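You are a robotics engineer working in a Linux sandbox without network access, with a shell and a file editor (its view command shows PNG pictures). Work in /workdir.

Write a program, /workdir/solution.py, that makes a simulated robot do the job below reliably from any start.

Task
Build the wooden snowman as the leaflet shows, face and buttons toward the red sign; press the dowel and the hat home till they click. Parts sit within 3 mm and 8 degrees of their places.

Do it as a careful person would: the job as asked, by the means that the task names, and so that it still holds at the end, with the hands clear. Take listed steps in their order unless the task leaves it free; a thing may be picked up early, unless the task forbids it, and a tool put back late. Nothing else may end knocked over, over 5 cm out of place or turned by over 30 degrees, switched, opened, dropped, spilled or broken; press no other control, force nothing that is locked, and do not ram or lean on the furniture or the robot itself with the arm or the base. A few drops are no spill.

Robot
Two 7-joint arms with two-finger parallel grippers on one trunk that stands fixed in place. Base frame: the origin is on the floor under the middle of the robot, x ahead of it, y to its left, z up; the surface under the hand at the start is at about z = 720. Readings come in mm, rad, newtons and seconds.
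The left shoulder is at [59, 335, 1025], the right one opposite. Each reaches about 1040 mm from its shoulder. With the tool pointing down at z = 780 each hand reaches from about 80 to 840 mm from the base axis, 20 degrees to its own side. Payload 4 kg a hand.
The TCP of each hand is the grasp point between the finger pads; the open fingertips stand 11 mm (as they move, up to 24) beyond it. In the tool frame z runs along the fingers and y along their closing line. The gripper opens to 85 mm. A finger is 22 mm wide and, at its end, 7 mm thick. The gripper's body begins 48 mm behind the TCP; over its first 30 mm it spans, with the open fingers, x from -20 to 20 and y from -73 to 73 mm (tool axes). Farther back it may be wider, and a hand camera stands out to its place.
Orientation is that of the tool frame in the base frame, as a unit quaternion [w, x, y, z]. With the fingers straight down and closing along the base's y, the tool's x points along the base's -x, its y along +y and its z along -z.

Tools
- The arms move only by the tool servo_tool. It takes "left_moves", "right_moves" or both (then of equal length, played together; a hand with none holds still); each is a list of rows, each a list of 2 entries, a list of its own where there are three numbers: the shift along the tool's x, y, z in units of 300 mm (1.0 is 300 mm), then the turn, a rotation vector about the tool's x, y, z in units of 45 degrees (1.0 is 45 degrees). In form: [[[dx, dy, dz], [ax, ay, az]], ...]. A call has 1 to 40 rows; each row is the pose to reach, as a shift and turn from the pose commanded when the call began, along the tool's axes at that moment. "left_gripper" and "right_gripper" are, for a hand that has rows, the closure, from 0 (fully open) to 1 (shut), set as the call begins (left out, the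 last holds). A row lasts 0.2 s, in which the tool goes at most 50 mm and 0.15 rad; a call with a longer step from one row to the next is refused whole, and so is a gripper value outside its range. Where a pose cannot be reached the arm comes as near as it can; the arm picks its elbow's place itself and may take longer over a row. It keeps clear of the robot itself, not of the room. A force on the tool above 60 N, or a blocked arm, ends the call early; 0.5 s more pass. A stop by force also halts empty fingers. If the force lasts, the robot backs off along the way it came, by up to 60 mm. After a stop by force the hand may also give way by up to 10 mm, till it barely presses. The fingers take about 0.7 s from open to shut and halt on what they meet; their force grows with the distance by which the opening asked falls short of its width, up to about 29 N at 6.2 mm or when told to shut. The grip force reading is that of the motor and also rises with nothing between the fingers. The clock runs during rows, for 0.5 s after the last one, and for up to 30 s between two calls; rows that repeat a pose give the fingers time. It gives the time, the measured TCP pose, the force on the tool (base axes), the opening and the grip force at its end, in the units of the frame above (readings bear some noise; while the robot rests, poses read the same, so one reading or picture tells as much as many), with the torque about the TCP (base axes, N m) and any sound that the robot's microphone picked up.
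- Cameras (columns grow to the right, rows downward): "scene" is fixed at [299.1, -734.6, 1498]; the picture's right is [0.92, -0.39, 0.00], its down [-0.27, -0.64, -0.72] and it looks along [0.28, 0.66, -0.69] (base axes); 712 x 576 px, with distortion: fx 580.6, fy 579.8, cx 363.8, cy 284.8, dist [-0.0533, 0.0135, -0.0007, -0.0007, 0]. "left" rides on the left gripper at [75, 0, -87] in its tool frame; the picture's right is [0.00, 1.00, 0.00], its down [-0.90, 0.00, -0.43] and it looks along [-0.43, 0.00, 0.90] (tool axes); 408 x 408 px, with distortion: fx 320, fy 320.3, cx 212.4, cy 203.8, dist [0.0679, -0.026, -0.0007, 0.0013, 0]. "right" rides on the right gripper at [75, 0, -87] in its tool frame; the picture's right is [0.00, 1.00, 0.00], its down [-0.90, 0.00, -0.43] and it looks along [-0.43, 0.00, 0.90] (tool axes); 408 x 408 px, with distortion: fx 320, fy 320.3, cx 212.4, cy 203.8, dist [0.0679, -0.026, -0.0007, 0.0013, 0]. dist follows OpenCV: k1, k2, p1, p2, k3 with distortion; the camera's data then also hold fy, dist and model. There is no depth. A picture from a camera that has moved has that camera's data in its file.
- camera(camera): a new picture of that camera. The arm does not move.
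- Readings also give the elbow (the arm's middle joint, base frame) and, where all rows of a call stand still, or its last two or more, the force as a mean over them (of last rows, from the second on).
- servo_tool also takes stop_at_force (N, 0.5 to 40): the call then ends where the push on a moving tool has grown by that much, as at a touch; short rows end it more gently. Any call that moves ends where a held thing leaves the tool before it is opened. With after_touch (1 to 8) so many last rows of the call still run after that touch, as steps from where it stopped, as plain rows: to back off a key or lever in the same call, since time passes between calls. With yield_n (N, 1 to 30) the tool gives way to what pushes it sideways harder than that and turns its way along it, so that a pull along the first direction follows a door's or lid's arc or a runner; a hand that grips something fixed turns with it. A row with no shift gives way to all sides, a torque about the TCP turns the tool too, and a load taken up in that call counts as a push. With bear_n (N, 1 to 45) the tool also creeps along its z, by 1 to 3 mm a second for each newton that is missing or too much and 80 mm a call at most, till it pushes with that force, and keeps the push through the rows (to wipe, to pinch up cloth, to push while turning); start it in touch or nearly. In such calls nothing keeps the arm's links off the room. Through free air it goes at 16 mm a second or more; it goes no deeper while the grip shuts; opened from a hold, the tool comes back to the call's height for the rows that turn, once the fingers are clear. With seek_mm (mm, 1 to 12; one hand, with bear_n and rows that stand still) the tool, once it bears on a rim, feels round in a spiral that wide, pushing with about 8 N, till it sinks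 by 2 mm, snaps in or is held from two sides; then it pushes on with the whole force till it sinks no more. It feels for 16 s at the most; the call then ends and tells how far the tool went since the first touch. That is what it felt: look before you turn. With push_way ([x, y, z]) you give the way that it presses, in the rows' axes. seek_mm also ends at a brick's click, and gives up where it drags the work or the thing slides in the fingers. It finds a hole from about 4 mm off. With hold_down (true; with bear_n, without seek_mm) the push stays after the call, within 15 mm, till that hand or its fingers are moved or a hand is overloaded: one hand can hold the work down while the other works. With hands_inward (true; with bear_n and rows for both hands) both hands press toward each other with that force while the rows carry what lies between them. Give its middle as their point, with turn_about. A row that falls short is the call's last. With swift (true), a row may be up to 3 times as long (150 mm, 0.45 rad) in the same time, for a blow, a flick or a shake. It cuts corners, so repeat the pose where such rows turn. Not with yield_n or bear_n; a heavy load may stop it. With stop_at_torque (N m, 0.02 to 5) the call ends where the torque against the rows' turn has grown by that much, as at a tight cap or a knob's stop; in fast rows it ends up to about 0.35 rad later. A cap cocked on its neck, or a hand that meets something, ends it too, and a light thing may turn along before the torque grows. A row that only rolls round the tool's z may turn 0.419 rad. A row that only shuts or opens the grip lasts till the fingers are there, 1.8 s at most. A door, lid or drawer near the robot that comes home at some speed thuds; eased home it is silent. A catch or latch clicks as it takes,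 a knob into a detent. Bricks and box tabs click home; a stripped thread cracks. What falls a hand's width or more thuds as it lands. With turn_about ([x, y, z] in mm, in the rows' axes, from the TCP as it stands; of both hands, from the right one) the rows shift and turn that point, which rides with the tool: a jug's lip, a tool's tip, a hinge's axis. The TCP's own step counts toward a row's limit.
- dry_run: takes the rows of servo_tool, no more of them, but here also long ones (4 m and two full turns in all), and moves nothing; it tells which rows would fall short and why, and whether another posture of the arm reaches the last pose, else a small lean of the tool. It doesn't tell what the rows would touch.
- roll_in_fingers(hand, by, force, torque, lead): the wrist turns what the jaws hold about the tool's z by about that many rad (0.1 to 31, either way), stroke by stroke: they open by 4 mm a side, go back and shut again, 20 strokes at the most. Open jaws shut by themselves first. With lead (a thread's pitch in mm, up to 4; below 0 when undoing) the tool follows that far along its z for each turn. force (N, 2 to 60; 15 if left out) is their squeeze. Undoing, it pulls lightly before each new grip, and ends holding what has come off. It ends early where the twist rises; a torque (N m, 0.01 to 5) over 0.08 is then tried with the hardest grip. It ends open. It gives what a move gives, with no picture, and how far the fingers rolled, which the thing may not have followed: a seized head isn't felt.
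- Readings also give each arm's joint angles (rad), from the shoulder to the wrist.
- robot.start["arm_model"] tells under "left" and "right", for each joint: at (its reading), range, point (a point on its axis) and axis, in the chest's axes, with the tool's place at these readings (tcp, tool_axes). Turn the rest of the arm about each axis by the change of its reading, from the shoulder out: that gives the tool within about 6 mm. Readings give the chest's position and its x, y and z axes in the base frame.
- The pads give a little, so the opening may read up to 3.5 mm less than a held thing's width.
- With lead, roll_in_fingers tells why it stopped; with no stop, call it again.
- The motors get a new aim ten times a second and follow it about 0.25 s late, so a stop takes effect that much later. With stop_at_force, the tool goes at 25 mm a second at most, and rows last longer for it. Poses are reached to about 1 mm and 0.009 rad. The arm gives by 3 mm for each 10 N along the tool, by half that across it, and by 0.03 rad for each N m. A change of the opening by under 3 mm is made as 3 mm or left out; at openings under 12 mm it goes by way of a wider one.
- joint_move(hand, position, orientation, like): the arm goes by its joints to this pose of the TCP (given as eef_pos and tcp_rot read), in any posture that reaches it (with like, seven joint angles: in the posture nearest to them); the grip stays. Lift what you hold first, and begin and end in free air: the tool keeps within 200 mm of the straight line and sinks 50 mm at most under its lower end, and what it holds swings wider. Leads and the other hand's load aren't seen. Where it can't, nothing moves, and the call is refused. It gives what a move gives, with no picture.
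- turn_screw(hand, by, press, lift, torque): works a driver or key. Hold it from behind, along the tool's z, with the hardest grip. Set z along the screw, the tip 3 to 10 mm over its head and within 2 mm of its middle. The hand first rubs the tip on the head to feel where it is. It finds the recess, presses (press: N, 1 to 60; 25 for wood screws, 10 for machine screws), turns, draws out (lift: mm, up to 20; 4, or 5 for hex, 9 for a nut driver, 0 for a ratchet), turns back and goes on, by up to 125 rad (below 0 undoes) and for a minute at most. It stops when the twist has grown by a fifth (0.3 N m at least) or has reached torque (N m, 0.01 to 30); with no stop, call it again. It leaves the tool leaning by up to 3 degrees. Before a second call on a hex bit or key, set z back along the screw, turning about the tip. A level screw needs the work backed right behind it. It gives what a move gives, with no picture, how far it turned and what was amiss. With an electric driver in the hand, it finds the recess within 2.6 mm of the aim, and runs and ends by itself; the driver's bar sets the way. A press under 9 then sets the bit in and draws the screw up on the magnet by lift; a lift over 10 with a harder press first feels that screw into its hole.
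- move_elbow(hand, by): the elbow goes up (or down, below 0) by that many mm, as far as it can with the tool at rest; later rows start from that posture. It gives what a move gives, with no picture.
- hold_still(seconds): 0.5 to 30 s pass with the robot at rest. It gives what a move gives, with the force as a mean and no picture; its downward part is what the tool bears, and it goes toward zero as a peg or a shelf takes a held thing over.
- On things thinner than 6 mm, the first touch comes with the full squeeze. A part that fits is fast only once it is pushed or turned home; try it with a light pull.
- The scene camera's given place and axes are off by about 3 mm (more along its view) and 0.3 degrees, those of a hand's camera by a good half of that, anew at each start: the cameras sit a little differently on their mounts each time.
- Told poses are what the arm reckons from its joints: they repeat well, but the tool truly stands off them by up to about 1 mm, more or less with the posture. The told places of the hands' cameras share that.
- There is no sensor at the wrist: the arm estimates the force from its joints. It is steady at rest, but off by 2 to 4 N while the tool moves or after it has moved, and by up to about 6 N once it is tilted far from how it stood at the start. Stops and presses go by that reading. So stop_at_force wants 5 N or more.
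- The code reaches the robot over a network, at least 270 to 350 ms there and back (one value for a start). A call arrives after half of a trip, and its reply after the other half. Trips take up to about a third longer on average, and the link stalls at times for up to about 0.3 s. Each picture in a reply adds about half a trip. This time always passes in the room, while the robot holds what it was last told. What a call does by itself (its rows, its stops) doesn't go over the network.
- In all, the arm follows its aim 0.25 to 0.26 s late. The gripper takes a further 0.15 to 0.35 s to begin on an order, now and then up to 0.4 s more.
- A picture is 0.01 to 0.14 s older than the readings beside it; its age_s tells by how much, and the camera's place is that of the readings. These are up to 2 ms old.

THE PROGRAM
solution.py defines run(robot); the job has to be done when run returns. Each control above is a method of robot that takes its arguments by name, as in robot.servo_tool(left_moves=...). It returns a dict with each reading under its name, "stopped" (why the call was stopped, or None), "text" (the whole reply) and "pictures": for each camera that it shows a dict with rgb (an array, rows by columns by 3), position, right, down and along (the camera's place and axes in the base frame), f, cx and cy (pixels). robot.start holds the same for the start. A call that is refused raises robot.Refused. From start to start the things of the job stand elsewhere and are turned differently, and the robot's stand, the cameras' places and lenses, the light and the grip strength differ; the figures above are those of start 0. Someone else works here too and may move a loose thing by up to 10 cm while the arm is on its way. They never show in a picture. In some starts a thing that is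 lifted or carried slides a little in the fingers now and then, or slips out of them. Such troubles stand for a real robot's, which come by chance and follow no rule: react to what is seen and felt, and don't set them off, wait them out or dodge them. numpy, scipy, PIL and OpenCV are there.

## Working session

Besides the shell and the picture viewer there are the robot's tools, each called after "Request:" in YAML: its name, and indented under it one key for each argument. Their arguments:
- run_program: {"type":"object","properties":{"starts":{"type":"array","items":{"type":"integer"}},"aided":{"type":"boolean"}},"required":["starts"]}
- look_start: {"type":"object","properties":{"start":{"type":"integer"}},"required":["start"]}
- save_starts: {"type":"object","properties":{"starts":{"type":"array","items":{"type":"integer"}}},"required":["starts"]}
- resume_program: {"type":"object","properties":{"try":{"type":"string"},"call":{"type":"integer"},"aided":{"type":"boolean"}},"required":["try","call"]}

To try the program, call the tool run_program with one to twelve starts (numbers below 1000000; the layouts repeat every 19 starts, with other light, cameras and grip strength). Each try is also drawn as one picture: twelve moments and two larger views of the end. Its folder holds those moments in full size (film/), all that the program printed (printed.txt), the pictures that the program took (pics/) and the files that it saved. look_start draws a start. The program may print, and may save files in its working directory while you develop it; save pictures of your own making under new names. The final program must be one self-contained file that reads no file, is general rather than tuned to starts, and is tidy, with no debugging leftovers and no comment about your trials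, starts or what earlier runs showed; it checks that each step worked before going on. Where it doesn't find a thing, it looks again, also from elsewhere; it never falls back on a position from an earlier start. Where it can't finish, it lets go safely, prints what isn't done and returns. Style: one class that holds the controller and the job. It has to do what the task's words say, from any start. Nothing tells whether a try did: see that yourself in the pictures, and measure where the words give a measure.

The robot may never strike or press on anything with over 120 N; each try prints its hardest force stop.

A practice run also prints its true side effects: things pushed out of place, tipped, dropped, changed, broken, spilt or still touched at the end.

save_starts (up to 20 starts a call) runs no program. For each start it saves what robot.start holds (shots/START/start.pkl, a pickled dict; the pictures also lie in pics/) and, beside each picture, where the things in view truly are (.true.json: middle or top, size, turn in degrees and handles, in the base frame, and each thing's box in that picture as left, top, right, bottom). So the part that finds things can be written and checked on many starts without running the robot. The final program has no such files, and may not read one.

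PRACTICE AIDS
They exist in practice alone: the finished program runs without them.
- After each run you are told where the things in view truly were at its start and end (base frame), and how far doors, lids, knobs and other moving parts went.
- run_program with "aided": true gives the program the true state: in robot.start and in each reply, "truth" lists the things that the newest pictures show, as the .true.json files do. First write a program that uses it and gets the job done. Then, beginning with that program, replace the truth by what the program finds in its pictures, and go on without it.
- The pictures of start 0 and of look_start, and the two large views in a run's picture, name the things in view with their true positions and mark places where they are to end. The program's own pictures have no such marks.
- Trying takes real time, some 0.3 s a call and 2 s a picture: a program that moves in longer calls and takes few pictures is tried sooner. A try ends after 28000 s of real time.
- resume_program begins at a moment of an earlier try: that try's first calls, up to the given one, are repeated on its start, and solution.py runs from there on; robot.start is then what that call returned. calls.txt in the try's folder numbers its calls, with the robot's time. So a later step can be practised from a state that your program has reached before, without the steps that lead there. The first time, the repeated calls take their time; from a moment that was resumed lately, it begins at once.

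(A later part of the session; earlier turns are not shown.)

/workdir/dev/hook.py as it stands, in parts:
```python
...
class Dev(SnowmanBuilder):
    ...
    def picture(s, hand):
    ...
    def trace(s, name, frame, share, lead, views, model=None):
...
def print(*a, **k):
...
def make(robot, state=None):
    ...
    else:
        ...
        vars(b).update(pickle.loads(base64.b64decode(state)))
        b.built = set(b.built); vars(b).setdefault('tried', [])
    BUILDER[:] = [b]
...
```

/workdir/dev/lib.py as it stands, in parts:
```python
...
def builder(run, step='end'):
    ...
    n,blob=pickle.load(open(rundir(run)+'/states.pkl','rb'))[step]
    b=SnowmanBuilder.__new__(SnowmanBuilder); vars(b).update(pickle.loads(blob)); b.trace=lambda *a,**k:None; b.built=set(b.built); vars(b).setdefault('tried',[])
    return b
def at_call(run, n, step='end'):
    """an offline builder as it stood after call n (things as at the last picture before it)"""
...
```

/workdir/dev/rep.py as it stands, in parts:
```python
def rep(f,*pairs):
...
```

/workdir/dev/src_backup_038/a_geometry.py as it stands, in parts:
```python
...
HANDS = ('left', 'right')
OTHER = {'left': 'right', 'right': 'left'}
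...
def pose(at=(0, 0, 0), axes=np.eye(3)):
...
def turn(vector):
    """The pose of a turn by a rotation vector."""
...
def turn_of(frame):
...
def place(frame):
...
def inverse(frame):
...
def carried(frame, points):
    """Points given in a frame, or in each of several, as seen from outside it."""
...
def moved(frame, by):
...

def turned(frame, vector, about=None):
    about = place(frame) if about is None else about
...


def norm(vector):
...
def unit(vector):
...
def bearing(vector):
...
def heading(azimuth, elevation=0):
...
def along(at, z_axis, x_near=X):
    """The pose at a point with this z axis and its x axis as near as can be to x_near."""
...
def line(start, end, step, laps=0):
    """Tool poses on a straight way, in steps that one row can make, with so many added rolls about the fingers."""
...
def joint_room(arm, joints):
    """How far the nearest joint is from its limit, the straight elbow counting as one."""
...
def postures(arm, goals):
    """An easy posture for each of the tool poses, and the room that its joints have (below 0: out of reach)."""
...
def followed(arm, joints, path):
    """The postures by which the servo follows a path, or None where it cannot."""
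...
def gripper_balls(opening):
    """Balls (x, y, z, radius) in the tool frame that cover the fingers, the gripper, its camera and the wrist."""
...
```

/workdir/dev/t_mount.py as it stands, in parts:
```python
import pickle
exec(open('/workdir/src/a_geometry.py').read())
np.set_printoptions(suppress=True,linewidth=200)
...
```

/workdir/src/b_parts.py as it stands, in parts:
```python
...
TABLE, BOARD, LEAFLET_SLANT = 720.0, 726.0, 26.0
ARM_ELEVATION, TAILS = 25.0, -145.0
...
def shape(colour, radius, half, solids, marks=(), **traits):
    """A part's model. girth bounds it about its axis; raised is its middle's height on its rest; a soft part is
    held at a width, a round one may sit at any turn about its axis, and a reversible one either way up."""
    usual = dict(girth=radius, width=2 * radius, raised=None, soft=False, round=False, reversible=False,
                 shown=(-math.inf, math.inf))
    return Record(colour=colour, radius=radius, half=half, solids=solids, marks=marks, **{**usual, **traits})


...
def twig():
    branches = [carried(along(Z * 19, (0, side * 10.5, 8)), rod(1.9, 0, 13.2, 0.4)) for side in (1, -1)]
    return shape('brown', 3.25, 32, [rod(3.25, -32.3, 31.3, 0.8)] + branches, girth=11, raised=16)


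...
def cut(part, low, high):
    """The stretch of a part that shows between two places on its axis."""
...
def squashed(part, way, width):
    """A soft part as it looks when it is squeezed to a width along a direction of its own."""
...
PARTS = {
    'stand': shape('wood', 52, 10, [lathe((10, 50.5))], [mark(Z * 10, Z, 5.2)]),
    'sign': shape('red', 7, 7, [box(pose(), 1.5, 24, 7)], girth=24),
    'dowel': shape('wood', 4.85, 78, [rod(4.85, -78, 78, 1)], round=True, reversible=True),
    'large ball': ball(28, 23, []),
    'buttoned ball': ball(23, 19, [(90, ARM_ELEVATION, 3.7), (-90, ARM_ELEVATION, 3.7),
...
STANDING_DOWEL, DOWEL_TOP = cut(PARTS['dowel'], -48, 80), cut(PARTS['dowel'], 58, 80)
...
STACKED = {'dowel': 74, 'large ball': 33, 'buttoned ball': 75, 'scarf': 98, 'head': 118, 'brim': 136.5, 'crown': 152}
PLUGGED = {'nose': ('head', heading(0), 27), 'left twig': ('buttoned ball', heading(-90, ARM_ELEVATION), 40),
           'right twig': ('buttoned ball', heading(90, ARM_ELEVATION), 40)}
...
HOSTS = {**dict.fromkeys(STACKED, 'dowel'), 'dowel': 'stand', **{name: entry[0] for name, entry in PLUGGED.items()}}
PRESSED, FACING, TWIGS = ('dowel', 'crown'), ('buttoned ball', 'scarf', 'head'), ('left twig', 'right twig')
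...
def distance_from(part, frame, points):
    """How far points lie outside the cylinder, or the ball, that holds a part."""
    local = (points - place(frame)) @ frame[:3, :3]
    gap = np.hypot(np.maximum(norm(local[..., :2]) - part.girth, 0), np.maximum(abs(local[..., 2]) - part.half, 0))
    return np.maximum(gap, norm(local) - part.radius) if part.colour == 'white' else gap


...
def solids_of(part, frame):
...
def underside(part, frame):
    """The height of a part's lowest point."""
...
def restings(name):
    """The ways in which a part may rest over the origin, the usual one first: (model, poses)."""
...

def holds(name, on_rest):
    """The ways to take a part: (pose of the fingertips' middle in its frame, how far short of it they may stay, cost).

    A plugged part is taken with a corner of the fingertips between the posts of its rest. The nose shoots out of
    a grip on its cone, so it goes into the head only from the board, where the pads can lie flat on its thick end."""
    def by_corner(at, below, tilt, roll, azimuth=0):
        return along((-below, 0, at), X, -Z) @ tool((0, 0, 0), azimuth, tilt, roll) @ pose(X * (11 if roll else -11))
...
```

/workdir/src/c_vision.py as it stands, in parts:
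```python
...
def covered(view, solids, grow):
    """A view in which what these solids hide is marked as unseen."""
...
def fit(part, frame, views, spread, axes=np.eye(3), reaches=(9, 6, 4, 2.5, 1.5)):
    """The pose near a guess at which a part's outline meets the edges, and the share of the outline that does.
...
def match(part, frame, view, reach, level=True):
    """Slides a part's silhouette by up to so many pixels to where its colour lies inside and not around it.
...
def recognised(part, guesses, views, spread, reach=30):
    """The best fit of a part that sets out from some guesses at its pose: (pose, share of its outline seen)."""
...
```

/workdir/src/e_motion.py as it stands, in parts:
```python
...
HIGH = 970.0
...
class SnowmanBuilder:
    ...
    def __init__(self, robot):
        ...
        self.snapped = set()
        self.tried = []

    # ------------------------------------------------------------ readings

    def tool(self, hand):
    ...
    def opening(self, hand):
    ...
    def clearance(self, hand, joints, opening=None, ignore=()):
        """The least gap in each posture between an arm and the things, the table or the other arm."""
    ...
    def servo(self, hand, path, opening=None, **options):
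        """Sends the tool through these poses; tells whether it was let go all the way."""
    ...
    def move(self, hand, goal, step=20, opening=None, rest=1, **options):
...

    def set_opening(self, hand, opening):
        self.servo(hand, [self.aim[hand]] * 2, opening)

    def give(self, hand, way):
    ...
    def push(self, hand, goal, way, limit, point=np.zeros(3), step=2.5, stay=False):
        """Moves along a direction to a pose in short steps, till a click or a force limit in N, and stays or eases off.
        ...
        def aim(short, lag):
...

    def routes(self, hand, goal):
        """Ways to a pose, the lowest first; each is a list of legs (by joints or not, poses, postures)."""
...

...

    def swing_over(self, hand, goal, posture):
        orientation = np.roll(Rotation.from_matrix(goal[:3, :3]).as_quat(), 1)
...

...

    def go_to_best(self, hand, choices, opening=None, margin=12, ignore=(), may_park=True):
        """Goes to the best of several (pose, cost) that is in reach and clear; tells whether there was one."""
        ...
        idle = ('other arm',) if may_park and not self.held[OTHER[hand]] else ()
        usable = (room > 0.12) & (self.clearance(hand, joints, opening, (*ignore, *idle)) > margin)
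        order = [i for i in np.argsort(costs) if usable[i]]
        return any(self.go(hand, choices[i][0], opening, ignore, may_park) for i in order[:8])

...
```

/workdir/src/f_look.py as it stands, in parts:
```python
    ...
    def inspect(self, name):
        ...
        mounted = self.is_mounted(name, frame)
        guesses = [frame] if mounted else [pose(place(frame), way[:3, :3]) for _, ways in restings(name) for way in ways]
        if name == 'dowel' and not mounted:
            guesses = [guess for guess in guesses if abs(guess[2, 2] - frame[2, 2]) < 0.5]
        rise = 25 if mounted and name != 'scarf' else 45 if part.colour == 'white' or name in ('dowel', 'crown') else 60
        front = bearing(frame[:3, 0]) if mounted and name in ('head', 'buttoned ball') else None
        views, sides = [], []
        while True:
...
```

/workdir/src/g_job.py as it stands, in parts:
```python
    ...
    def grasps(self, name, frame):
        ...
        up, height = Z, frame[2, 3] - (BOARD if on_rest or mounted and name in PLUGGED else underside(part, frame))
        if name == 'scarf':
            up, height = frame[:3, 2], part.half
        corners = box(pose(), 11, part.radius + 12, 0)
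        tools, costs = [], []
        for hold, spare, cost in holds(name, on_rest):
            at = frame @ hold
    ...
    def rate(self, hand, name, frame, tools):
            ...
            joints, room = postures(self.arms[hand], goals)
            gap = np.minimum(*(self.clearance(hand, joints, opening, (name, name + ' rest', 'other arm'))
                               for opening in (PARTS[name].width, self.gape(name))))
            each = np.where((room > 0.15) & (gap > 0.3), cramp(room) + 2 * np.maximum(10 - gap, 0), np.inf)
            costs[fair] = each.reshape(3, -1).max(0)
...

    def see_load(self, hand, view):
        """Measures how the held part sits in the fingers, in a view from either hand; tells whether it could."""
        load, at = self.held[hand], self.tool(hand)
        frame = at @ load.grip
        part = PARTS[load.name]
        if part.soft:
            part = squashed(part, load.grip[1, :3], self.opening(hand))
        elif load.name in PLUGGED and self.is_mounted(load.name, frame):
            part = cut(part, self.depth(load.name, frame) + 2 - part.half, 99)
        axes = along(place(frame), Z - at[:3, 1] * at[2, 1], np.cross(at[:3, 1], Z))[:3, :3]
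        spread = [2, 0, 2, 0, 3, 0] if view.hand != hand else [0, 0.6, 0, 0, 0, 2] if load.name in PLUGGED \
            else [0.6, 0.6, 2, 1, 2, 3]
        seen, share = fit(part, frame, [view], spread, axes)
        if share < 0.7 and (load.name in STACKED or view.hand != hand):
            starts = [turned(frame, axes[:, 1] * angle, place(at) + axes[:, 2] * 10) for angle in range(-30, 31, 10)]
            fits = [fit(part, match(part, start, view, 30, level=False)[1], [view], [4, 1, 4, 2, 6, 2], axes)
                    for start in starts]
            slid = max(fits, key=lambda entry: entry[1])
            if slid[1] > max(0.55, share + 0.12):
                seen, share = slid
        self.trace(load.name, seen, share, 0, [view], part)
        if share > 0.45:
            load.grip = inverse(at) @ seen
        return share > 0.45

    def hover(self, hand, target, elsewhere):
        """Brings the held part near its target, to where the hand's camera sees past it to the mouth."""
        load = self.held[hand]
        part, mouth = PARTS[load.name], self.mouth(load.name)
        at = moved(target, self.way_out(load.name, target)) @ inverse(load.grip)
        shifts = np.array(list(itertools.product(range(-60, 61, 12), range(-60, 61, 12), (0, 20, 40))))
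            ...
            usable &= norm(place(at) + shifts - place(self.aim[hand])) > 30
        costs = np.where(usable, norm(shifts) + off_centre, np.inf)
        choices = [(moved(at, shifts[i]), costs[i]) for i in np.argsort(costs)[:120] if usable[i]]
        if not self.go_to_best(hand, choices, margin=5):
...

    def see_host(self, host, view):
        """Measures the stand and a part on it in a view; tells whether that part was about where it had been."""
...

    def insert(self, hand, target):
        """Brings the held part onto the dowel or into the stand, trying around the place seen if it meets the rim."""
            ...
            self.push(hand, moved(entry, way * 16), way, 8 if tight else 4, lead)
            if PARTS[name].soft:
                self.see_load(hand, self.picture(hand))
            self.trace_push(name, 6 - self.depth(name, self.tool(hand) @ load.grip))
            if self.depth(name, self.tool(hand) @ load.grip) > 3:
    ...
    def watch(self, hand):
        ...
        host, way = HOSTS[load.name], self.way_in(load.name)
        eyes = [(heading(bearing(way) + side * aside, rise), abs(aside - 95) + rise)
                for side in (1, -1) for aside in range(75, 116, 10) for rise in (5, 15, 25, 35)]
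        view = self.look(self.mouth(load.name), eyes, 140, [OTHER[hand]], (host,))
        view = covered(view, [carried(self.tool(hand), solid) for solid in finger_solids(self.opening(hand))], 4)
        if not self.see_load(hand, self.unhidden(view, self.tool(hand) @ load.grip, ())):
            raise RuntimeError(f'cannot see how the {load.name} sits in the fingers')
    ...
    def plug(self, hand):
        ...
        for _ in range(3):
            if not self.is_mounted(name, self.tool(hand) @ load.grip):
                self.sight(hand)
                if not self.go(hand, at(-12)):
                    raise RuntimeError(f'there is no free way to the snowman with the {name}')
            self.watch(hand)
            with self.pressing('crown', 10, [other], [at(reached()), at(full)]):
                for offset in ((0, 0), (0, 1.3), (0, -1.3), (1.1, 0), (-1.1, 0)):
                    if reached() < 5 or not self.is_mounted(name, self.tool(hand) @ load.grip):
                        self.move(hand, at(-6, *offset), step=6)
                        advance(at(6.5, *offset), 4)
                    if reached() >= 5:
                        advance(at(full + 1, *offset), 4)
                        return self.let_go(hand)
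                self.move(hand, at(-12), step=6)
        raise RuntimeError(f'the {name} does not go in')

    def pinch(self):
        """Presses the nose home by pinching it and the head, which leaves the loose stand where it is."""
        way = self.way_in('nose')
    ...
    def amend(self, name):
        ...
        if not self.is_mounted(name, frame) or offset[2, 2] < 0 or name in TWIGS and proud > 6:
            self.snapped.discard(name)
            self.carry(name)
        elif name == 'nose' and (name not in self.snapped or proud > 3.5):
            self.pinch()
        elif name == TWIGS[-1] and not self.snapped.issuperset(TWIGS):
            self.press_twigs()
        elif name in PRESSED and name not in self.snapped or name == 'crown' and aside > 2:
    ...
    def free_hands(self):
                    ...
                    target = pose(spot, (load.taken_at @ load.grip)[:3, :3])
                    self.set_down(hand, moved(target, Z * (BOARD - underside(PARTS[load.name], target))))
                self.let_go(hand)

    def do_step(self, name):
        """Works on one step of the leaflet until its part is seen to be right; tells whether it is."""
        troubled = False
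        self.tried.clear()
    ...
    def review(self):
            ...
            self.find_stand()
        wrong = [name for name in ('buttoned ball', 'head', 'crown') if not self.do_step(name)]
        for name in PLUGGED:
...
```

```bash
cd /workdir && cp -r src dev/src_backup_041 && cat dev/rep.py && cat > /tmp/e1.py <<'EOF'
exec(open('/workdir/dev/rep.py').read())
s=open('/workdir/src/e_motion.py').read()
a=s.index('    def routes(self'); b=s.index('    def swing_over(')
new='''    def way_up(self, hand, start, posture, height, is_free):
        """A free way from a pose up to a height, and its postures; None if the arm has none."""
        arm = self.arms[hand]
        inward = unit((arm.points[1] - place(start)) * [1, 1, 0])
        for retreat, (knee, back) in itertools.product((0, 60), ((height, 0), (height - 50, 120), (0, 120), (0, 220))):
            clear = start @ pose(-Z * retreat)
            corners = [start, clear, raised(clear, knee), moved(raised(clear, height), inward * back)]
            path = [start] + [at for one, other in zip(corners, corners[1:]) if (one != other).any()
                              for at in line(one, other, self.pace(hand))]
            joints = followed(arm, posture, path)
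            if joints is not None and is_free(joints):
                return path, joints
        return None

    def routes(self, hand, goal, posture, is_free):
        """Ways to a pose, the lowest first; each is a list of legs (by joints or not, poses, postures)."""
        arm, start = self.arms[hand], self.aim[hand]
        for height in (0, max(place(start)[2], place(goal)[2]) + 40, HIGH, HIGH + 90):
            ends = [self.way_up(hand, *end, height, is_free) for end in ((start, self.joints(hand)), (goal, posture))]
            if None in ends:
                continue
            (rise, risen), (sink, sunk) = ends[0], (part[::-1] for part in ends[1])
            for laps in (0, 1, -1):
                path = line(rise[-1], sink[0], self.pace(hand), laps) + sink[1:]
                crossed = followed(arm, risen[-1], path) if len(path) < 70 else None
                if crossed is not None:
                    yield [(False, rise[1:] + path, np.vstack([risen, crossed]))]
            if height >= HIGH:
                yield [(False, rise, risen), (True, sink[:1], np.linspace(risen[-1], sunk[0], 30)), (False, sink, sunk)]

    def go(self, hand, goal, opening=None, may_park=True, may_swing=True):
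        """Brings the tool to a pose by a way that touches nothing; tells whether it got there."""
        if opening is not None and opening < self.opening(hand) - 5:
            self.narrow(hand, opening)
        arm = self.arms[hand]
        (easy,), (room,) = postures(arm, [goal])
        needed = min(13.5, self.clearance(hand, easy, opening, ('other arm',)),
                     self.clearance(hand, self.joints(hand), opening)) - 1.5

        def is_free(joints):
            return self.clearance(hand, np.vstack([joints, (joints[1:] + joints[:-1]) / 2]), opening).min() >= needed
        best = None
        for legs in self.routes(hand, goal, easy, is_free):
            joints = np.vstack([leg[2] for leg in legs])
            if not is_free(joints) or len(legs) > 1 and not may_swing:
                continue
            strain = max(0, abs(joints[-1] - easy)[:4].max() - 0.3) \\
                + 3 * max(0, min(room, 0.3) - joint_room(arm, joints[-1]))
            cost = len(joints) + 100 * strain + 15 * len(legs)
            if best is None or cost < best[0]:
                best = cost, legs
            if strain == 0 and len(joints) < 45:
                break
        if best is None:
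            return may_park and self.park(OTHER[hand]) and self.go(hand, goal, opening, False, may_swing)
        for by_joints, path, joints in best[1]:
            if by_joints and not self.swing_over(hand, path[0], joints[-1]):
                return self.go(hand, goal, opening, may_park, False)
            if not by_joints and not self.servo(hand, path + [path[-1]], opening):
                return False
        return True

'''
open('/workdir/src/e_motion.py','w').write(s[:a]+new+s[b:])
rep('e_motion.py',
('''    def set_opening(self, hand, opening):
        self.servo(hand, [self.aim[hand]] * 2, opening)
''','''    def pace(self, hand):
        """The length of a row through free air."""
        return 30 if self.held[hand] else 45

    def set_opening(self, hand, opening):
        for _ in range(3):
            if self.servo(hand, [self.aim[hand]] * 2, opening):
                break

    def narrow(self, hand, opening):
        """Brings empty fingers closer together, after drawing them back from what lies between them."""
        widths = np.linspace(self.opening(hand), opening, 5)
        if min(self.clearance(hand, self.joints(hand), width) for width in widths) < 5:
            self.move(hand, self.aim[hand] @ pose(-Z * 50))
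        self.set_opening(hand, opening)
'''),
('def go_to_best(self, hand, choices, opening=None, margin=12, ignore=(), may_park=True):','def go_to_best(self, hand, choices, opening=None, margin=12, may_park=True):'),
('opening, (*ignore, *idle)) > margin)','opening, idle) > margin)'),
('opening, ignore, may_park) for i in order[:8])','opening, may_park) for i in order[:8])'),
('        self.tried = []\n','        self.tried = []\n        self.prodded = set()\n'),
)
rep('a_geometry.py',
('''def turned(frame''','''def raised(frame, height):
    return moved(frame, Z * max(0, height - place(frame)[2]))


def turned(frame'''))
EOF
python /tmp/e1.py; grep -n "ignore" src/g_job.py src/f_look.py | grep "go"
```

```text
def rep(f,*pairs):
    f='/workdir/src/'+f if '/' not in f else f
    s=open(f).read()
    for a,b in pairs:
        assert s.count(a)==1,(f,a,s.count(a))
        s=s.replace(a,b)
    open(f,'w').write(s)
```

```bash
cd /workdir && cat > /tmp/e2.py <<'EOF'
exec(open('/workdir/dev/rep.py').read())
s=open('/workdir/src/g_job.py').read()
def swap(start,end,new):
    global s
    a=s.index(start); b=s.index(end); s=s[:a]+new+s[b:]
swap('    def see_load(','    def hover(','''    def see_load(self, hand, view):
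        """Measures how the held part sits in the fingers, in a view from either hand; tells what share of it fits."""
        load, at = self.held[hand], self.tool(hand)
        frame = at @ load.grip
        part = PARTS[load.name]
        if part.soft:
            part = squashed(part, load.grip[1, :3], self.opening(hand))
        elif load.name in PLUGGED and self.is_mounted(load.name, frame):
            part = cut(part, self.depth(load.name, frame) + 2 - part.half, 99)
        axes = along(place(frame), Z - at[:3, 1] * at[2, 1], np.cross(at[:3, 1], Z))[:3, :3]
        spread = [2, 0, 2, 0, 3, 0] if view.hand != hand else [0, 0.6, 0, 0, 0, 2] if load.name in PLUGGED \\
            else [0.6, 0.6, 2, 1, 2, 3]
        seen, share = fit(part, frame, [view], spread, axes)
        if share < 0.7 and (load.name in STACKED or view.hand != hand):
            starts = [turned(frame, axes[:, 1] * angle, place(at) + axes[:, 2] * 10) for angle in range(-30, 31, 10)]
            fits = [fit(part, match(part, start, view, 30, level=False)[1], [view], [4, 1, 4, 2, 6, 2], axes)
                    for start in starts]
            slid = max(fits, key=lambda entry: entry[1])
            if slid[1] > max(0.55, share + 0.12) and (view.hand == hand or self.confirms(hand, part, slid[0])):
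                seen, share = slid
        self.trace(load.name, seen, share, 0, [view], part)
        if share > 0.45:
            load.grip = inverse(at) @ seen
        return share

    def confirms(self, hand, part, frame):
        """Whether a hand's own camera shows the part that it holds at this pose."""
        return fit(part, frame, [self.picture(hand)], [0.7, 0.7, 0.7, 1.5, 1.5, 1.5], reaches=(4, 2.5, 1.5))[1] > 0.65

''')
swap('    def see_host(','    def insert(','''    def see_host(self, host, view, least):
        """Measures the stand and a part on it in a view; tells whether at least this share of that part fitted."""
        for name in dict.fromkeys(('stand', host)):
            frame = self.where[name]
            model = DOWEL_TOP if name == 'dowel' else self.model(name, frame)
            top = frame @ pose(Z * model.half)
            spread = [2, 2, 0.3, 1, 1, 3] if model.colour == 'white' else [2, 2, 0.3, 0, 0, 0]
            seen, share = recognised(model, [frame], [self.unhidden(view, top, (name,))], spread, 12)
            self.trace(name, seen, share, 0, [view], model)
            if share < least and name == host:
                return False
            if name == 'dowel':
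                foot = place(self.seat(name) @ pose(-Z * model.half))
                way = unit(place(seen @ pose(Z * model.half)) - foot)
                self.where[name] = along(foot + way * model.half, way)
            elif name == host and name != 'stand':
                self.where[name] = seen
            elif share > 0.6:
                self.set_stand(seen)
        return True

    def sight(self, hand, attitude=pose()):
        """Measures the held part and what it goes onto or into; if need be from elsewhere, or after a search."""
        load = self.held[hand]
        for attempt, least in enumerate((0.78, 0.72, 0.66, 0.6)):
            if attempt == 2:
                self.go(hand, moved(load.taken_at, Z * 120))
                self.find_stand()
            self.hover(hand, self.seat(load.name) @ attitude, attempt % 2)
            view = self.picture(hand)
            if self.see_load(hand, view) <= 0.45 and load.name in STACKED:
                raise RuntimeError(f'cannot see how the {load.name} sits in the fingers')
            view = covered(view, solids_of(PARTS[load.name], view.tool @ load.grip), 4)
            if self.see_host(HOSTS[load.name], view, least):
                return
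        raise RuntimeError(f'cannot see the {HOSTS[load.name]}')

''')
swap('        for _ in range(3):\n            if not self.is_mounted(name, self.tool(hand) @ load.grip):','    def pinch(','''        if not self.is_mounted(name, self.tool(hand) @ load.grip):
            self.sight(hand)
            if not self.go(hand, at(-12)):
                raise RuntimeError(f'there is no free way to the snowman with the {name}')
        self.watch(hand)
        self.prodded.add(name)
        with self.pressing('crown', 10, [other], [at(reached()), at(full)]):
            for offset in ((0, 0), (0, 1.3), (0, -1.3), (1.1, 0), (-1.1, 0)):
                if reached() < 5 or not self.is_mounted(name, self.tool(hand) @ load.grip):
                    self.move(hand, at(-6, *offset), step=6)
                    advance(at(6.5, *offset), 4)
                if reached() >= 5:
                    advance(at(full + 1, *offset), 4)
                    return self.let_go(hand)
            self.move(hand, at(-12), step=6)
        raise RuntimeError(f'the {name} does not go in')

''')
open('/workdir/src/g_job.py','w').write(s)
rep('g_job.py',
('''        costs = np.where(usable, norm(shifts) + off_centre, np.inf)
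''','''        end_on = (unit(sights) @ at[2, :3] < -0.91) & (HOSTS[load.name] == 'dowel')
        costs = np.where(usable, norm(shifts) + off_centre + 60 * end_on, np.inf)
'''),
('''            if PARTS[name].soft:
                self.see_load(hand, self.picture(hand))
''','''            if PARTS[name].soft and (self.see_load(hand, self.picture(hand)) < 0.6
                                     or (self.tool(hand) @ load.grip)[2, 2] < 0.97):
                self.move(hand, moved(entry, -way * 15), step=6)
                raise RuntimeError(f'the {name} has tipped in the fingers')
'''),
('''        eyes = [(heading(bearing(way) + side * aside, rise), abs(aside - 95) + rise)
''','''        best_rise = 25 if load.name == 'nose' else 5
        eyes = [(heading(bearing(way) + side * aside, rise), abs(aside - 95) + abs(rise - best_rise))
'''),
("        if not self.see_load(hand, self.unhidden(view, self.tool(hand) @ load.grip, ())):","        if self.see_load(hand, self.unhidden(view, self.tool(hand) @ load.grip, ())) <= 0.45:"),
('''            self.snapped.discard(name)
            self.carry(name)
''','''            self.snapped.discard(name)
            if name in self.prodded:
                self.prodded.remove(name)
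                return self.do_step(HOSTS[name]) or True
            self.carry(name)
'''),
('''                    self.set_down(hand, moved(target, Z * (BOARD - underside(PARTS[load.name], target))))
''','''                    try:
                        self.set_down(hand, moved(target, Z * (BOARD - underside(PARTS[load.name], target))))
                    except RuntimeError:
                        drop = underside(PARTS[load.name], self.tool(hand) @ load.grip) - TABLE
                        self.push(hand, moved(self.aim[hand], -Z * drop), -Z, 3, step=6)
'''),
)
EOF
python /tmp/e2.py; sed -n '/def amend/,/def free_hands/p' src/g_job.py
```

```text
    def amend(self, name):
        """Does the next thing that a part needs as it was last seen; tells whether it needed anything."""
        frame = self.where[name]
        offset = inverse(self.seat(name)) @ frame
        proud, aside, twist = place(offset)[2], norm(place(offset)[:2]), abs(turn_of(offset)[2])
        if not self.is_mounted(name, frame) or offset[2, 2] < 0 or name in TWIGS and proud > 6:
            self.snapped.discard(name)
            if name in self.prodded:
                self.prodded.remove(name)
                return self.do_step(HOSTS[name]) or True
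            self.carry(name)
        elif name == 'nose' and (name not in self.snapped or proud > 3.5):
            self.pinch()
        elif name == TWIGS[-1] and not self.snapped.issuperset(TWIGS):
            self.press_twigs()
        elif name in PRESSED and name not in self.snapped or name == 'crown' and aside > 2:
            self.press(name)
        elif name in STACKED and name not in (*PRESSED, *self.built) and proud > 2:
            self.press(name)
        elif name in FACING and twist > (2 if name in self.built else 3):
            self.carry(name)
        else:
            return False
        return True

    def free_hands(self):
```

```bash
cd /workdir && cat > /tmp/e3.py <<'EOF'
exec(open('/workdir/dev/rep.py').read())
rep('g_job.py',
('''        if not self.is_mounted(name, frame) or offset[2, 2] < 0 or name in TWIGS and proud > 6:
            self.snapped.discard(name)
            if name in self.prodded:
                self.prodded.remove(name)
                return self.do_step(HOSTS[name]) or True
            self.carry(name)
''','''        loose = not self.is_mounted(name, frame) or offset[2, 2] < 0 or name in TWIGS and proud > 6
        if loose and name in self.prodded:
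            self.prodded.remove(name)
            self.do_step(HOSTS[name])
        elif loose:
            self.snapped.discard(name)
            self.carry(name)
'''),
("twist > (2 if name in self.built else 3):","twist > (4 if name == 'scarf' else 2 if name in self.built else 3):"),
("for name in ('buttoned ball', 'head', 'crown') if not","for name in (*FACING, 'crown') if not"),
('''        if name == 'scarf':
            up, height = frame[:3, 2], part.half
''','''        if name == 'scarf':
            up, height = frame[:3, 2], math.inf if mounted else part.half
'''),
("holds(name, on_rest):","holds(name, on_rest, mounted):"),
('''            gap = np.minimum(*(self.clearance(hand, joints, opening, (name, name + ' rest', 'other arm'))
                               for opening in (PARTS[name].width, self.gape(name))))
''','''            ignore = (name, name + ' rest', 'other arm', *(['head'] if name == 'scarf' and name in self.built else []))
            gap = np.minimum(*(self.clearance(hand, joints, opening, ignore)
                               for opening in (PARTS[name].width, self.gape(name))))
'''),
)
rep('b_parts.py',
("def holds(name, on_rest):","def holds(name, on_rest, mounted):"),
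('''    a grip on its cone, so it goes into the head only from the board, where the pads can lie flat on its thick end."""''',
 '''    a grip on its cone, so it goes into the head only from the board, where the pads can lie flat on its thick end.
    On the dowel the scarf is taken from the side, together with the head if that is on."""'''),
('''    if name == 'scarf':
        azimuths = [''','''    if name == 'scarf' and mounted:
        ways = [(10, 90, 2)]
    elif name == 'scarf':
        azimuths = ['''),
)
rep('f_look.py',
('''        guesses = [frame] if mounted else [pose(place(frame), way[:3, :3]) for _, ways in restings(name) for way in ways]
        if name == 'dowel' and not mounted:
            guesses = [guess for guess in guesses if abs(guess[2, 2] - frame[2, 2]) < 0.5]
        rise = 25 if mounted and name != 'scarf' else 45 if part.colour == 'white' or name in ('dowel', 'crown') else 60
        front = bearing(frame[:3, 0]) if mounted and name in ('head', 'buttoned ball') else None
''','''        guesses = [pose(place(frame), way[:3, :3]) for _, ways in restings(name) for way in ways
                   if name != 'dowel' or abs(way[2, 2] - frame[2, 2]) < 0.5]
        if mounted:
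            guesses = [frame @ turn(Z * yaw) for yaw in (range(-45, 46, 15) if name == 'scarf' else [0])]
        rise = 25 if mounted else 45 if part.colour == 'white' or name in ('dowel', 'crown') else 60
        front = bearing(frame[:3, 0]) + TAILS * (name == 'scarf') if mounted and name in FACING else None
'''))
EOF
python /tmp/e3.py; sed -n '/def grasps/,/def gape/p' src/g_job.py; cat dev/x6.py
```

```text
    def grasps(self, name, frame):
        """The tool poses, in a part's frame, that take it as deep as the fingertips may go where it lies; their costs."""
        part, mounted = PARTS[name], self.is_mounted(name, frame)
        on_rest = part.raised and abs(frame[2, 3] - BOARD - part.raised) < 3
        up, height = Z, frame[2, 3] - (BOARD if on_rest or mounted and name in PLUGGED else underside(part, frame))
        if name == 'scarf':
            up, height = frame[:3, 2], math.inf if mounted else part.half
        corners = box(pose(), 11, part.radius + 12, 0)
        tools, costs = [], []
        for hold, spare, cost in holds(name, on_rest, mounted):
            at = frame @ hold
            if at[2, 2] < (0.1 if mounted else -0.35) and abs(at[2, 1]) < 0.5:
                room = height + ((carried(at, corners) - place(frame)) @ up).min() - min(2, 0.06 * height)
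                short = max(0, -room / max(-at[:3, 2] @ up, 0.1))
                if short < spare:
                    tools.append(hold @ pose(-Z * (short + fingertip(part.width))))
                    costs.append(cost + 60 / (spare + 2 - short) + 100 * abs(at[2, 1]))
        return np.array(tools).reshape(-1, 4, 4), np.array(costs)

    def rate(self, hand, name, frame, tools):
        """The cost of each way to hold a part at a pose and on the way out of it; infinite where it can't be done."""
        costs, at = np.full(len(tools), np.inf), frame @ tools
        fair = (at[:, 2, 2] < 0.2) & (abs(at[:, 2, 1]) < 0.95)
        if fair.any():
            at = at[fair]
            goals = np.concatenate([at, moved(at, self.way_out(name, frame)), at @ pose(-Z * 50)])
            joints, room = postures(self.arms[hand], goals)
            ignore = (name, name + ' rest', 'other arm', *(['head'] if name == 'scarf' and name in self.built else []))
            gap = np.minimum(*(self.clearance(hand, joints, opening, ignore)
                               for opening in (PARTS[name].width, self.gape(name))))
            each = np.where((room > 0.15) & (gap > 0.3), cramp(room) + 2 * np.maximum(10 - gap, 0), np.inf)
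            costs[fair] = each.reshape(3, -1).max(0)
        return costs

    def gape(self, name):
TRIES = 6
def run(robot):
    b = make(robot, STATE)
    try:
        print(list(itertools.dropwhile(b.do_step, [n for n in STEPS if n not in b.built])) or b.review())
    finally:
        b.dump()
```

```bash
cd /workdir && sed -i 's/ways = \[(10, 90, 2)\]/ways = [(5, 90, 2)]/' src/b_parts.py && cat >> dev/lib.py <<'EOF'
def fake(b, verbose=True):
    """lets an offline builder move by the model's kinematics"""
    def put(hand, T, j):
        b.aim[hand]=T; b.readings[hand+'_eef_pos']=place(T); b.readings[hand+'_tcp_rot']=np.roll(Rotation.from_matrix(T[:3,:3]).as_quat(),1); b.readings[hand+'_joint angles']=j
    def servo(hand, path, opening=None, **k):
        j=followed(b.arms[hand], b.joints(hand), path)
        if verbose: print('   servo',hand,len(path),opening,place(path[-1]).round(), 'FAIL' if j is None else f'clear {b.clearance(hand,j,opening).min():.1f}')
        if j is None: return False
        put(hand,path[-1],j[-1])
        if opening is not None: b.readings[hand+'_gripper_width']=opening
        return True
    def swing(hand,goal,posture):
        if verbose: print('   swing',hand,place(goal).round())
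        put(hand,goal,posture); return True
    b.servo=servo; b.swing_over=swing; b.prodded=getattr(b,'prodded',set()); b.trace_push=b.trace_plan=b.trace
    return b
EOF
cat > dev/t_a.py <<'EOF'
exec(open('/workdir/dev/lib.py').read())
b=fake(at_call('41:31',352))
hand='right'; load_=b.held[hand]; name='nose'; full=b.depth(name,b.seat(name))
at=lambda d: b.seat(name) @ pose((0,0,full-d)) @ inverse(load_.grip)
t=time.time()
with b.pressing('crown',10,['left'],[at(-12),at(full)]): print('pressing', time.time()-t)
b=fake(builder('41:33')); t=time.time()
b.hover('right',b.seat('scarf'),0); print(time.time()-t)
for r in ('41:25','41:21','41:23','41:32','41:28'):
    b=fake(builder(r)); t=time.time()
    b.where['scarf']=b.seat('scarf')@turn(Z*-14)
    p=b.plan('scarf'); T=b.where['scarf']@inverse(p.grip)
    print(p.hand,p.cost,place(p.grip),bearing(T[:3,2]),T[2,0],turn_of(inverse(b.seat('scarf'))@p.target),time.time()-t)
EOF
python dev/t_a.py
```

```text
   servo left 4 None [568. -39. 922.] clear 27.1
   servo left 2 0 [568. -39. 922.] clear 43.6
   servo left 27 0 [ 592. -113.  941.] clear 13.2
   servo left 2 None [ 592. -113.  937.] clear 9.2
   servo left 2 None [ 592. -113.  933.] clear 5.2
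   servo left 2 None [ 592. -113.  929.] clear 1.2
   servo left 2 None [ 592. -113.  927.] clear -0.6
   servo left 2 None [ 592. -113.  926.] clear -2.1
pressing 0.26494264602661133
   servo left 2 None [ 592. -113.  926.] clear -2.1
   servo left 5 None [ 592. -113.  951.] clear 4.1
   servo right 20 None [617. -36. 923.] clear 19.4
0.2443373203277588Traceback (most recent call last):
  File "/workdir/dev/t_a.py", line 12, in <module>
    p=b.plan('scarf'); T=b.where['scarf']@inverse(p.grip)
  File "<string>", line 606, in plan
RuntimeError: no hand can get at the scarf
```

```bash
cd /workdir && cat > dev/t_a.py <<'EOF'
exec(open('/workdir/dev/lib.py').read())
b=fake(builder('41:21')); 
fr=b.where['scarf']=b.seat('scarf')@turn(Z*-14)
tools,costs=b.grasps('scarf',fr); print(len(tools))
for T in tools:
    at=fr@T
    if at[2,0]<0: continue
    out=[]
    for op in (36.5,56):
        B=gripper_balls(op); P=carried(at,B[:,:3])
        g={n:(distance_from(PARTS[n],f,P)-B[:,3]).min() for n,f in b.where.items() if n not in('scarf','head')}
        k=min(g,key=g.get); out.append(f'{k} {g[k]:.1f}')
    print(round(bearing(at[:3,2])),place(T).round(1),out,[postures(b.arms[h],[at])[1].round(2) for h in HANDS])
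EOF
python dev/t_a.py
```

```text
48
166 [-11.3   0.   10. ] ['right twig 0.0', 'left twig -3.5'] [array([-1.]), array([-1.])]
-179 [-10.9  -2.9  10. ] ['right twig -0.4', 'right twig -3.3'] [array([-1.]), array([-1.])]
-164 [-9.8 -5.7 10. ] ['right twig -0.9', 'right twig -3.5'] [array([-1.]), array([-1.])]
-149 [-8. -8. 10.] ['left twig -8.3', 'left twig -12.8'] [array([-1.]), array([-1.])]
-134 [-5.7 -9.8 10. ] ['left twig -16.5', 'left twig -17.2'] [array([-1.]), array([-1.])]
-119 [ -2.9 -10.9  10. ] ['left twig -18.0', 'left twig -17.1'] [array([0.04]), array([-1.])]
-104 [ -0.  -11.3  10. ] ['left twig -7.1', 'left twig -5.7'] [array([0.66]), array([-1.])]
-89 [  2.9 -10.9  10. ] ['left twig -6.2', 'left twig -6.2'] [array([0.35]), array([-1.])]
-74 [ 5.7 -9.8 10. ] ['left twig -9.3', 'left twig -4.8'] [array([0.21]), array([-1.])]
-59 [ 8. -8. 10.] ['left twig -18.0', 'left twig -17.1'] [array([0.34]), array([0.01])]
-44 [ 9.8 -5.7 10. ] ['left twig -14.3', 'left twig -17.3'] [array([0.32]), array([0.11])]
-29 [10.9 -2.9 10. ] ['left twig -6.8', 'left twig -11.1'] [array([0.31]), array([0.16])]
-14 [11.3 -0.  10. ] ['right twig -0.9', 'left twig -3.5'] [array([0.52]), array([0.11])]
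1 [10.9  2.9 10. ] ['right twig -0.4', 'right twig -3.4'] [array([0.22]), array([0.44])]
16 [ 9.8  5.7 10. ] ['left twig -0.3', 'right twig -3.5'] [array([0.22]), array([0.1])]
31 [ 8.  8. 10.] ['right twig -8.2', 'right twig -12.7'] [array([0.18]), array([0.16])]
46 [ 5.7  9.8 10. ] ['right twig -16.2', 'right twig -16.5'] [array([0.08]), array([0.29])]
61 [ 2.9 10.9 10. ] ['right twig -18.0', 'right twig -16.6'] [array([-1.]), array([0.16])]
76 [ 0.  11.3 10. ] ['right twig -7.6', 'right twig -4.8'] [array([-1.]), array([0.09])]
91 [-2.9 10.9 10. ] ['right twig -5.6', 'right twig -5.6'] [array([-1.]), array([0.47])]
106 [-5.7  9.8 10. ] ['right twig -9.0', 'right twig -4.5'] [array([-1.]), array([0.55])]
121 [-8.  8. 10.] ['right twig -18.0', 'right twig -16.3'] [array([-1.]), array([0.05])]
136 [-9.8  5.7 10. ] ['right twig -14.8', 'right twig -16.8'] [array([-1.]), array([-1.])]
151 [-10.9   2.9  10. ] ['right twig -7.6', 'right twig -11.8'] [array([-1.]), array([-1.])]
```

```bash
cd /workdir && grep -h "PLAN butt\|PLAN head" runs/041*/trace.txt | grep -v "tilt 0 camaz.*tilt 0" | cut -c1-140; cat > /tmp/e4.py <<'EOF'
exec(open('/workdir/dev/rep.py').read())
rep('b_parts.py',
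('''    """A part's model. girth bounds it about its axis; raised is its middle's height on its rest; a soft part is
    held at a width, a round one may sit at any turn about its axis, and a reversible one either way up."""
    usual = dict(girth=radius, width=2 * radius, raised=None, soft=False, round=False, reversible=False,
                 shown=(-math.inf, math.inf))
''','''    """A part's model. girth bounds it about its axis from wide_from on; raised is its middle's height on its rest;
    a soft part is held at a width, a round one may sit at any turn about its axis, a reversible one either way up."""
    usual = dict(girth=radius, wide_from=-half, width=2 * radius, raised=None, soft=False, round=False,
                 reversible=False, shown=(-math.inf, math.inf))
'''),
("girth=11, raised=16)","girth=11, wide_from=17, raised=16)"),
('''    """How far points lie outside the cylinder, or the ball, that holds a part."""
    local = (points - place(frame)) @ frame[:3, :3]
    gap = np.hypot(np.maximum(norm(local[..., :2]) - part.girth, 0), np.maximum(abs(local[..., 2]) - part.half, 0))
''','''    """How far points lie outside the cylinders, or the ball, that hold a part."""
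    local = (points - place(frame)) @ frame[:3, :3]
    out, up = norm(local[..., :2]), local[..., 2]
    gap = np.minimum(*(np.hypot(np.maximum(out - radius, 0), up - np.clip(up, low, part.half))
                       for radius, low in ((part.radius, -part.half), (part.girth, part.wide_from))))
'''))
EOF
python /tmp/e4.py; sed -i 's/^    b=SnowmanBuilder.__new__(SnowmanBuilder); vars(b).update(pickle.loads(blob));/    b=SnowmanBuilder.__new__(SnowmanBuilder); vars(b).update(pickle.loads(blob)); [vars(p).setdefault("wide_from",-p.half) for p,_ in b.rests.values()];/' dev/lib.py
sed -i "s/vars(b).setdefault('tried', \[\])/vars(b).setdefault('tried', []); vars(b).setdefault('prodded', set()); [vars(p).setdefault('wide_from', -p.half) for p, _ in b.rests.values()]/" dev/hook.py
cat > dev/t_a.py <<'EOF'
exec(open('/workdir/dev/lib.py').read())
for r in ('41:25','41:21','41:23','41:32','41:28'):
  for name in FACING if 'FACING' in globals() else ():
    b=fake(builder(r)); t=time.time()
    b.where[name]=b.seat(name)@turn(Z*(-14 if name=='scarf' else -4))
    p=b.plan(name); T=b.where[name]@inverse(p.grip)
    print(r,name,p.hand,round(p.cost),place(p.grip).round(1),round(bearing(T[:3,2])),T[2,2].round(2),T[2,0].round(2),turn_of(inverse(b.seat(name))@p.target).round(),round(time.time()-t,1))
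EOF
python dev/t_a.py
```

```text
[131 276s] PLAN buttoned ball left cost 16 pick az -101 tilt 30 camaz -101 put az -15 tilt 30 camaz -15 [595. -65. 811.] yaw 180 grip [ 0.  
[517 1077s] PLAN buttoned ball left cost 57 pick az -102 tilt 90 camaz -1 put az -105 tilt 90 camaz -54 [595. -65. 811.] yaw 180 grip [ 0.  
[130 279s] PLAN buttoned ball left cost 16 pick az 5 tilt 30 camaz 5 put az -75 tilt 30 camaz -75 [ 645. -116.  811.] yaw 180 grip [ 0.  0. 
[532 1144s] PLAN buttoned ball right cost 62 pick az 87 tilt 90 camaz -158 put az 90 tilt 90 camaz 141 [ 645. -115.  811.] yaw 180 grip [ 0.
[138 304s] PLAN buttoned ball right cost 15 pick az 114 tilt 30 camaz 114 put az 105 tilt 30 camaz 105 [594.  35. 811.] yaw -180 grip [ 0.  
[711 1520s] PLAN head right cost 65 pick az -8 tilt 75 camaz -8 put az 0 tilt 75 camaz 0 [596.  34. 854.] yaw -180 grip [-0.  -0.  11.1]
[129 285s] PLAN buttoned ball right cost 15 pick az 139 tilt 30 camaz 139 put az -45 tilt 30 camaz -45 [596. -16. 811.] yaw 180 grip [ 0.  0
[135 290s] PLAN buttoned ball left cost 15 pick az 38 tilt 30 camaz 38 put az -0 tilt 30 camaz -0 [596. -65. 811.] yaw 180 grip [ 0.  0. 10.
[131 279s] PLAN buttoned ball left cost 16 pick az -173 tilt 30 camaz -173 put az -0 tilt 30 camaz -0 [645. -65. 811.] yaw 180 grip [ 0.  0.
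[163 348s] PLAN buttoned ball left cost 18 pick az 16 tilt 30 camaz 16 put az 9 tilt 30 camaz 9 [641. -67. 811.] yaw 174 grip [ 0.  0. 10.]
[135 284s] PLAN buttoned ball left cost 16 pick az -96 tilt 30 camaz -96 put az 30 tilt 30 camaz 30 [596. -65. 811.] yaw -180 grip [ 0. -0. 
[208 430s] PLAN head right cost -35 pick az 174 tilt 30 camaz -6 put az 119 tilt 60 camaz 112 [ 500. -220.  745.] yaw -153 grip [ 0.   0.  1
[228 480s] PLAN head left cost 37 pick az -65 tilt 45 camaz 122 put az 15 tilt 45 camaz 15 [597. -64. 854.] yaw -180 grip [-0.   0.  11.4]
[596 1260s] PLAN buttoned ball right cost 57 pick az 101 tilt 90 camaz 9 put az 105 tilt 90 camaz 156 [597. -64. 811.] yaw 180 grip [-0.  0.
[129 275s] PLAN buttoned ball right cost 27 pick az 168 tilt 30 camaz -12 put az 60 tilt 30 camaz -120 [ 595. -115.  811.] yaw 180 grip [-0.
[138 298s] PLAN buttoned ball right cost 15 pick az 141 tilt 30 camaz 141 put az -30 tilt 30 camaz -30 [ 645. -115.  811.] yaw 180 grip [ 0.
[552 1196s] PLAN buttoned ball left cost 60 pick az -85 tilt 90 camaz 162 put az -92 tilt 90 camaz -41 [ 645. -114.  811.] yaw 178 grip [ 0.
[572 1250s] PLAN head left cost 58 pick az 17 tilt 75 camaz 17 put az 13 tilt 75 camaz 13 [ 645. -114.  854.] yaw 178 grip [-0.   0.  11.1]
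[133 282s] PLAN buttoned ball right cost 15 pick az 128 tilt 30 camaz 128 put az 30 tilt 30 camaz 30 [645. -65. 811.] yaw 180 grip [ 0. -0. 
[133 285s] PLAN buttoned ball left cost 17 pick az -109 tilt 30 camaz -109 put az -105 tilt 30 camaz -105 [ 595. -115.  811.] yaw -180 grip 
[132 278s] PLAN buttoned ball right cost 16 pick az 149 tilt 30 camaz 149 put az -15 tilt 30 camaz -15 [595. -65. 811.] yaw 180 grip [ 0.  0
[540 1146s] PLAN buttoned ball left cost 57 pick az -109 tilt 90 camaz -163 put az -105 tilt 90 camaz -54 [595. -65. 811.] yaw -180 grip [ 0
41:25 buttoned ball right 57 [-0.  0. 10.] 101 -0.0 1.0 [0. 0. 0.] 1.0Traceback (most recent call last):
  File "/workdir/dev/t_a.py", line 6, in <module>
    p=b.plan(name); T=b.where[name]@inverse(p.grip)
  File "<string>", line 606, in plan
RuntimeError: no hand can get at the scarf
```

```bash
cd /workdir && cat > dev/t_a.py <<'EOF'
exec(open('/workdir/dev/lib.py').read())
for r in ('41:25','41:21'):
  b=fake(builder(r)); 
  fr=b.where['scarf']=b.seat('scarf')@turn(Z*-14)
  tools,costs=b.grasps('scarf',fr); print(len(tools))
  for T in tools:
    at=fr@T
    if at[2,0]<0 or abs(bearing(at[:3,2]))>32: continue
    out=[]
    for op in (36.5,56):
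      for A in (at, at@pose(-Z*50), moved(at,b.way_out('scarf',fr))):
        B=gripper_balls(op); P=carried(A,B[:,:3])
        g={n:(distance_from(PARTS[n],f,P)-B[:,3]).min() for n,f in b.where.items() if n not in('scarf','head')}
        k=min(g,key=g.get); out.append(f'{k[:7]} {g[k]:.1f}')
    print(round(bearing(at[:3,2])),out,[postures(b.arms[h],[at,at@pose(-Z*50)])[1].round(2) for h in HANDS])
EOF
python dev/t_a.py
```

```text
48
-29 ['left tw -5.1', 'nose -2.9', 'crown 2.2', 'left tw -11.5', 'nose 4.9', 'crown 11.9'] [array([ 0.16, -0.03]), array([0.18, 0.13])]
-14 ['left tw 5.3', 'nose 3.8', 'crown 2.5', 'left tw 1.3', 'nose 13.1', 'crown 12.1'] [array([0.3 , 0.26]), array([0.21, 0.15])]
1 ['buttone 7.1', 'nose 10.9', 'crown 2.9', 'right t 3.9', 'nose 20.5', 'crown 12.5'] [array([ 0.1 , -0.02]), array([0.18, 0.11])]
16 ['nose 3.0', 'nose -0.3', 'crown 3.4', 'right t 2.2', 'nose 9.1', 'crown 12.9'] [array([0.17, 0.12]), array([0.4 , 0.38])]
31 ['nose -5.6', 'nose -2.9', 'crown 3.9', 'right t -10.6', 'nose 4.7', 'crown 13.4'] [array([0.16, 0.11]), array([0.31, 0.07])]
48
-29 ['left tw -5.1', 'nose -3.4', 'crown 2.7', 'left tw -11.1', 'nose 4.2', 'crown 12.3'] [array([0.31, 0.16]), array([0.16, 0.11])]
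-14 ['nose 4.7', 'nose 2.5', 'crown 2.7', 'left tw 1.5', 'nose 11.7', 'crown 12.3'] [array([0.52, 0.48]), array([0.11, 0.03])]
1 ['buttone 6.8', 'nose 12.1', 'crown 2.7', 'right t 4.4', 'nose 21.8', 'crown 12.4'] [array([0.22, 0.15]), array([ 0.44, -0.07])]
16 ['right t 3.6', 'nose 0.9', 'crown 2.9', 'right t -0.2', 'nose 10.1', 'crown 12.4'] [array([0.22, 0.17]), array([0.1 , 0.18])]
31 ['right t -6.8', 'nose -3.5', 'crown 3.1', 'right t -12.7', 'nose 4.1', 'crown 12.6'] [array([0.18, 0.13]), array([0.16, 0.02])]
```

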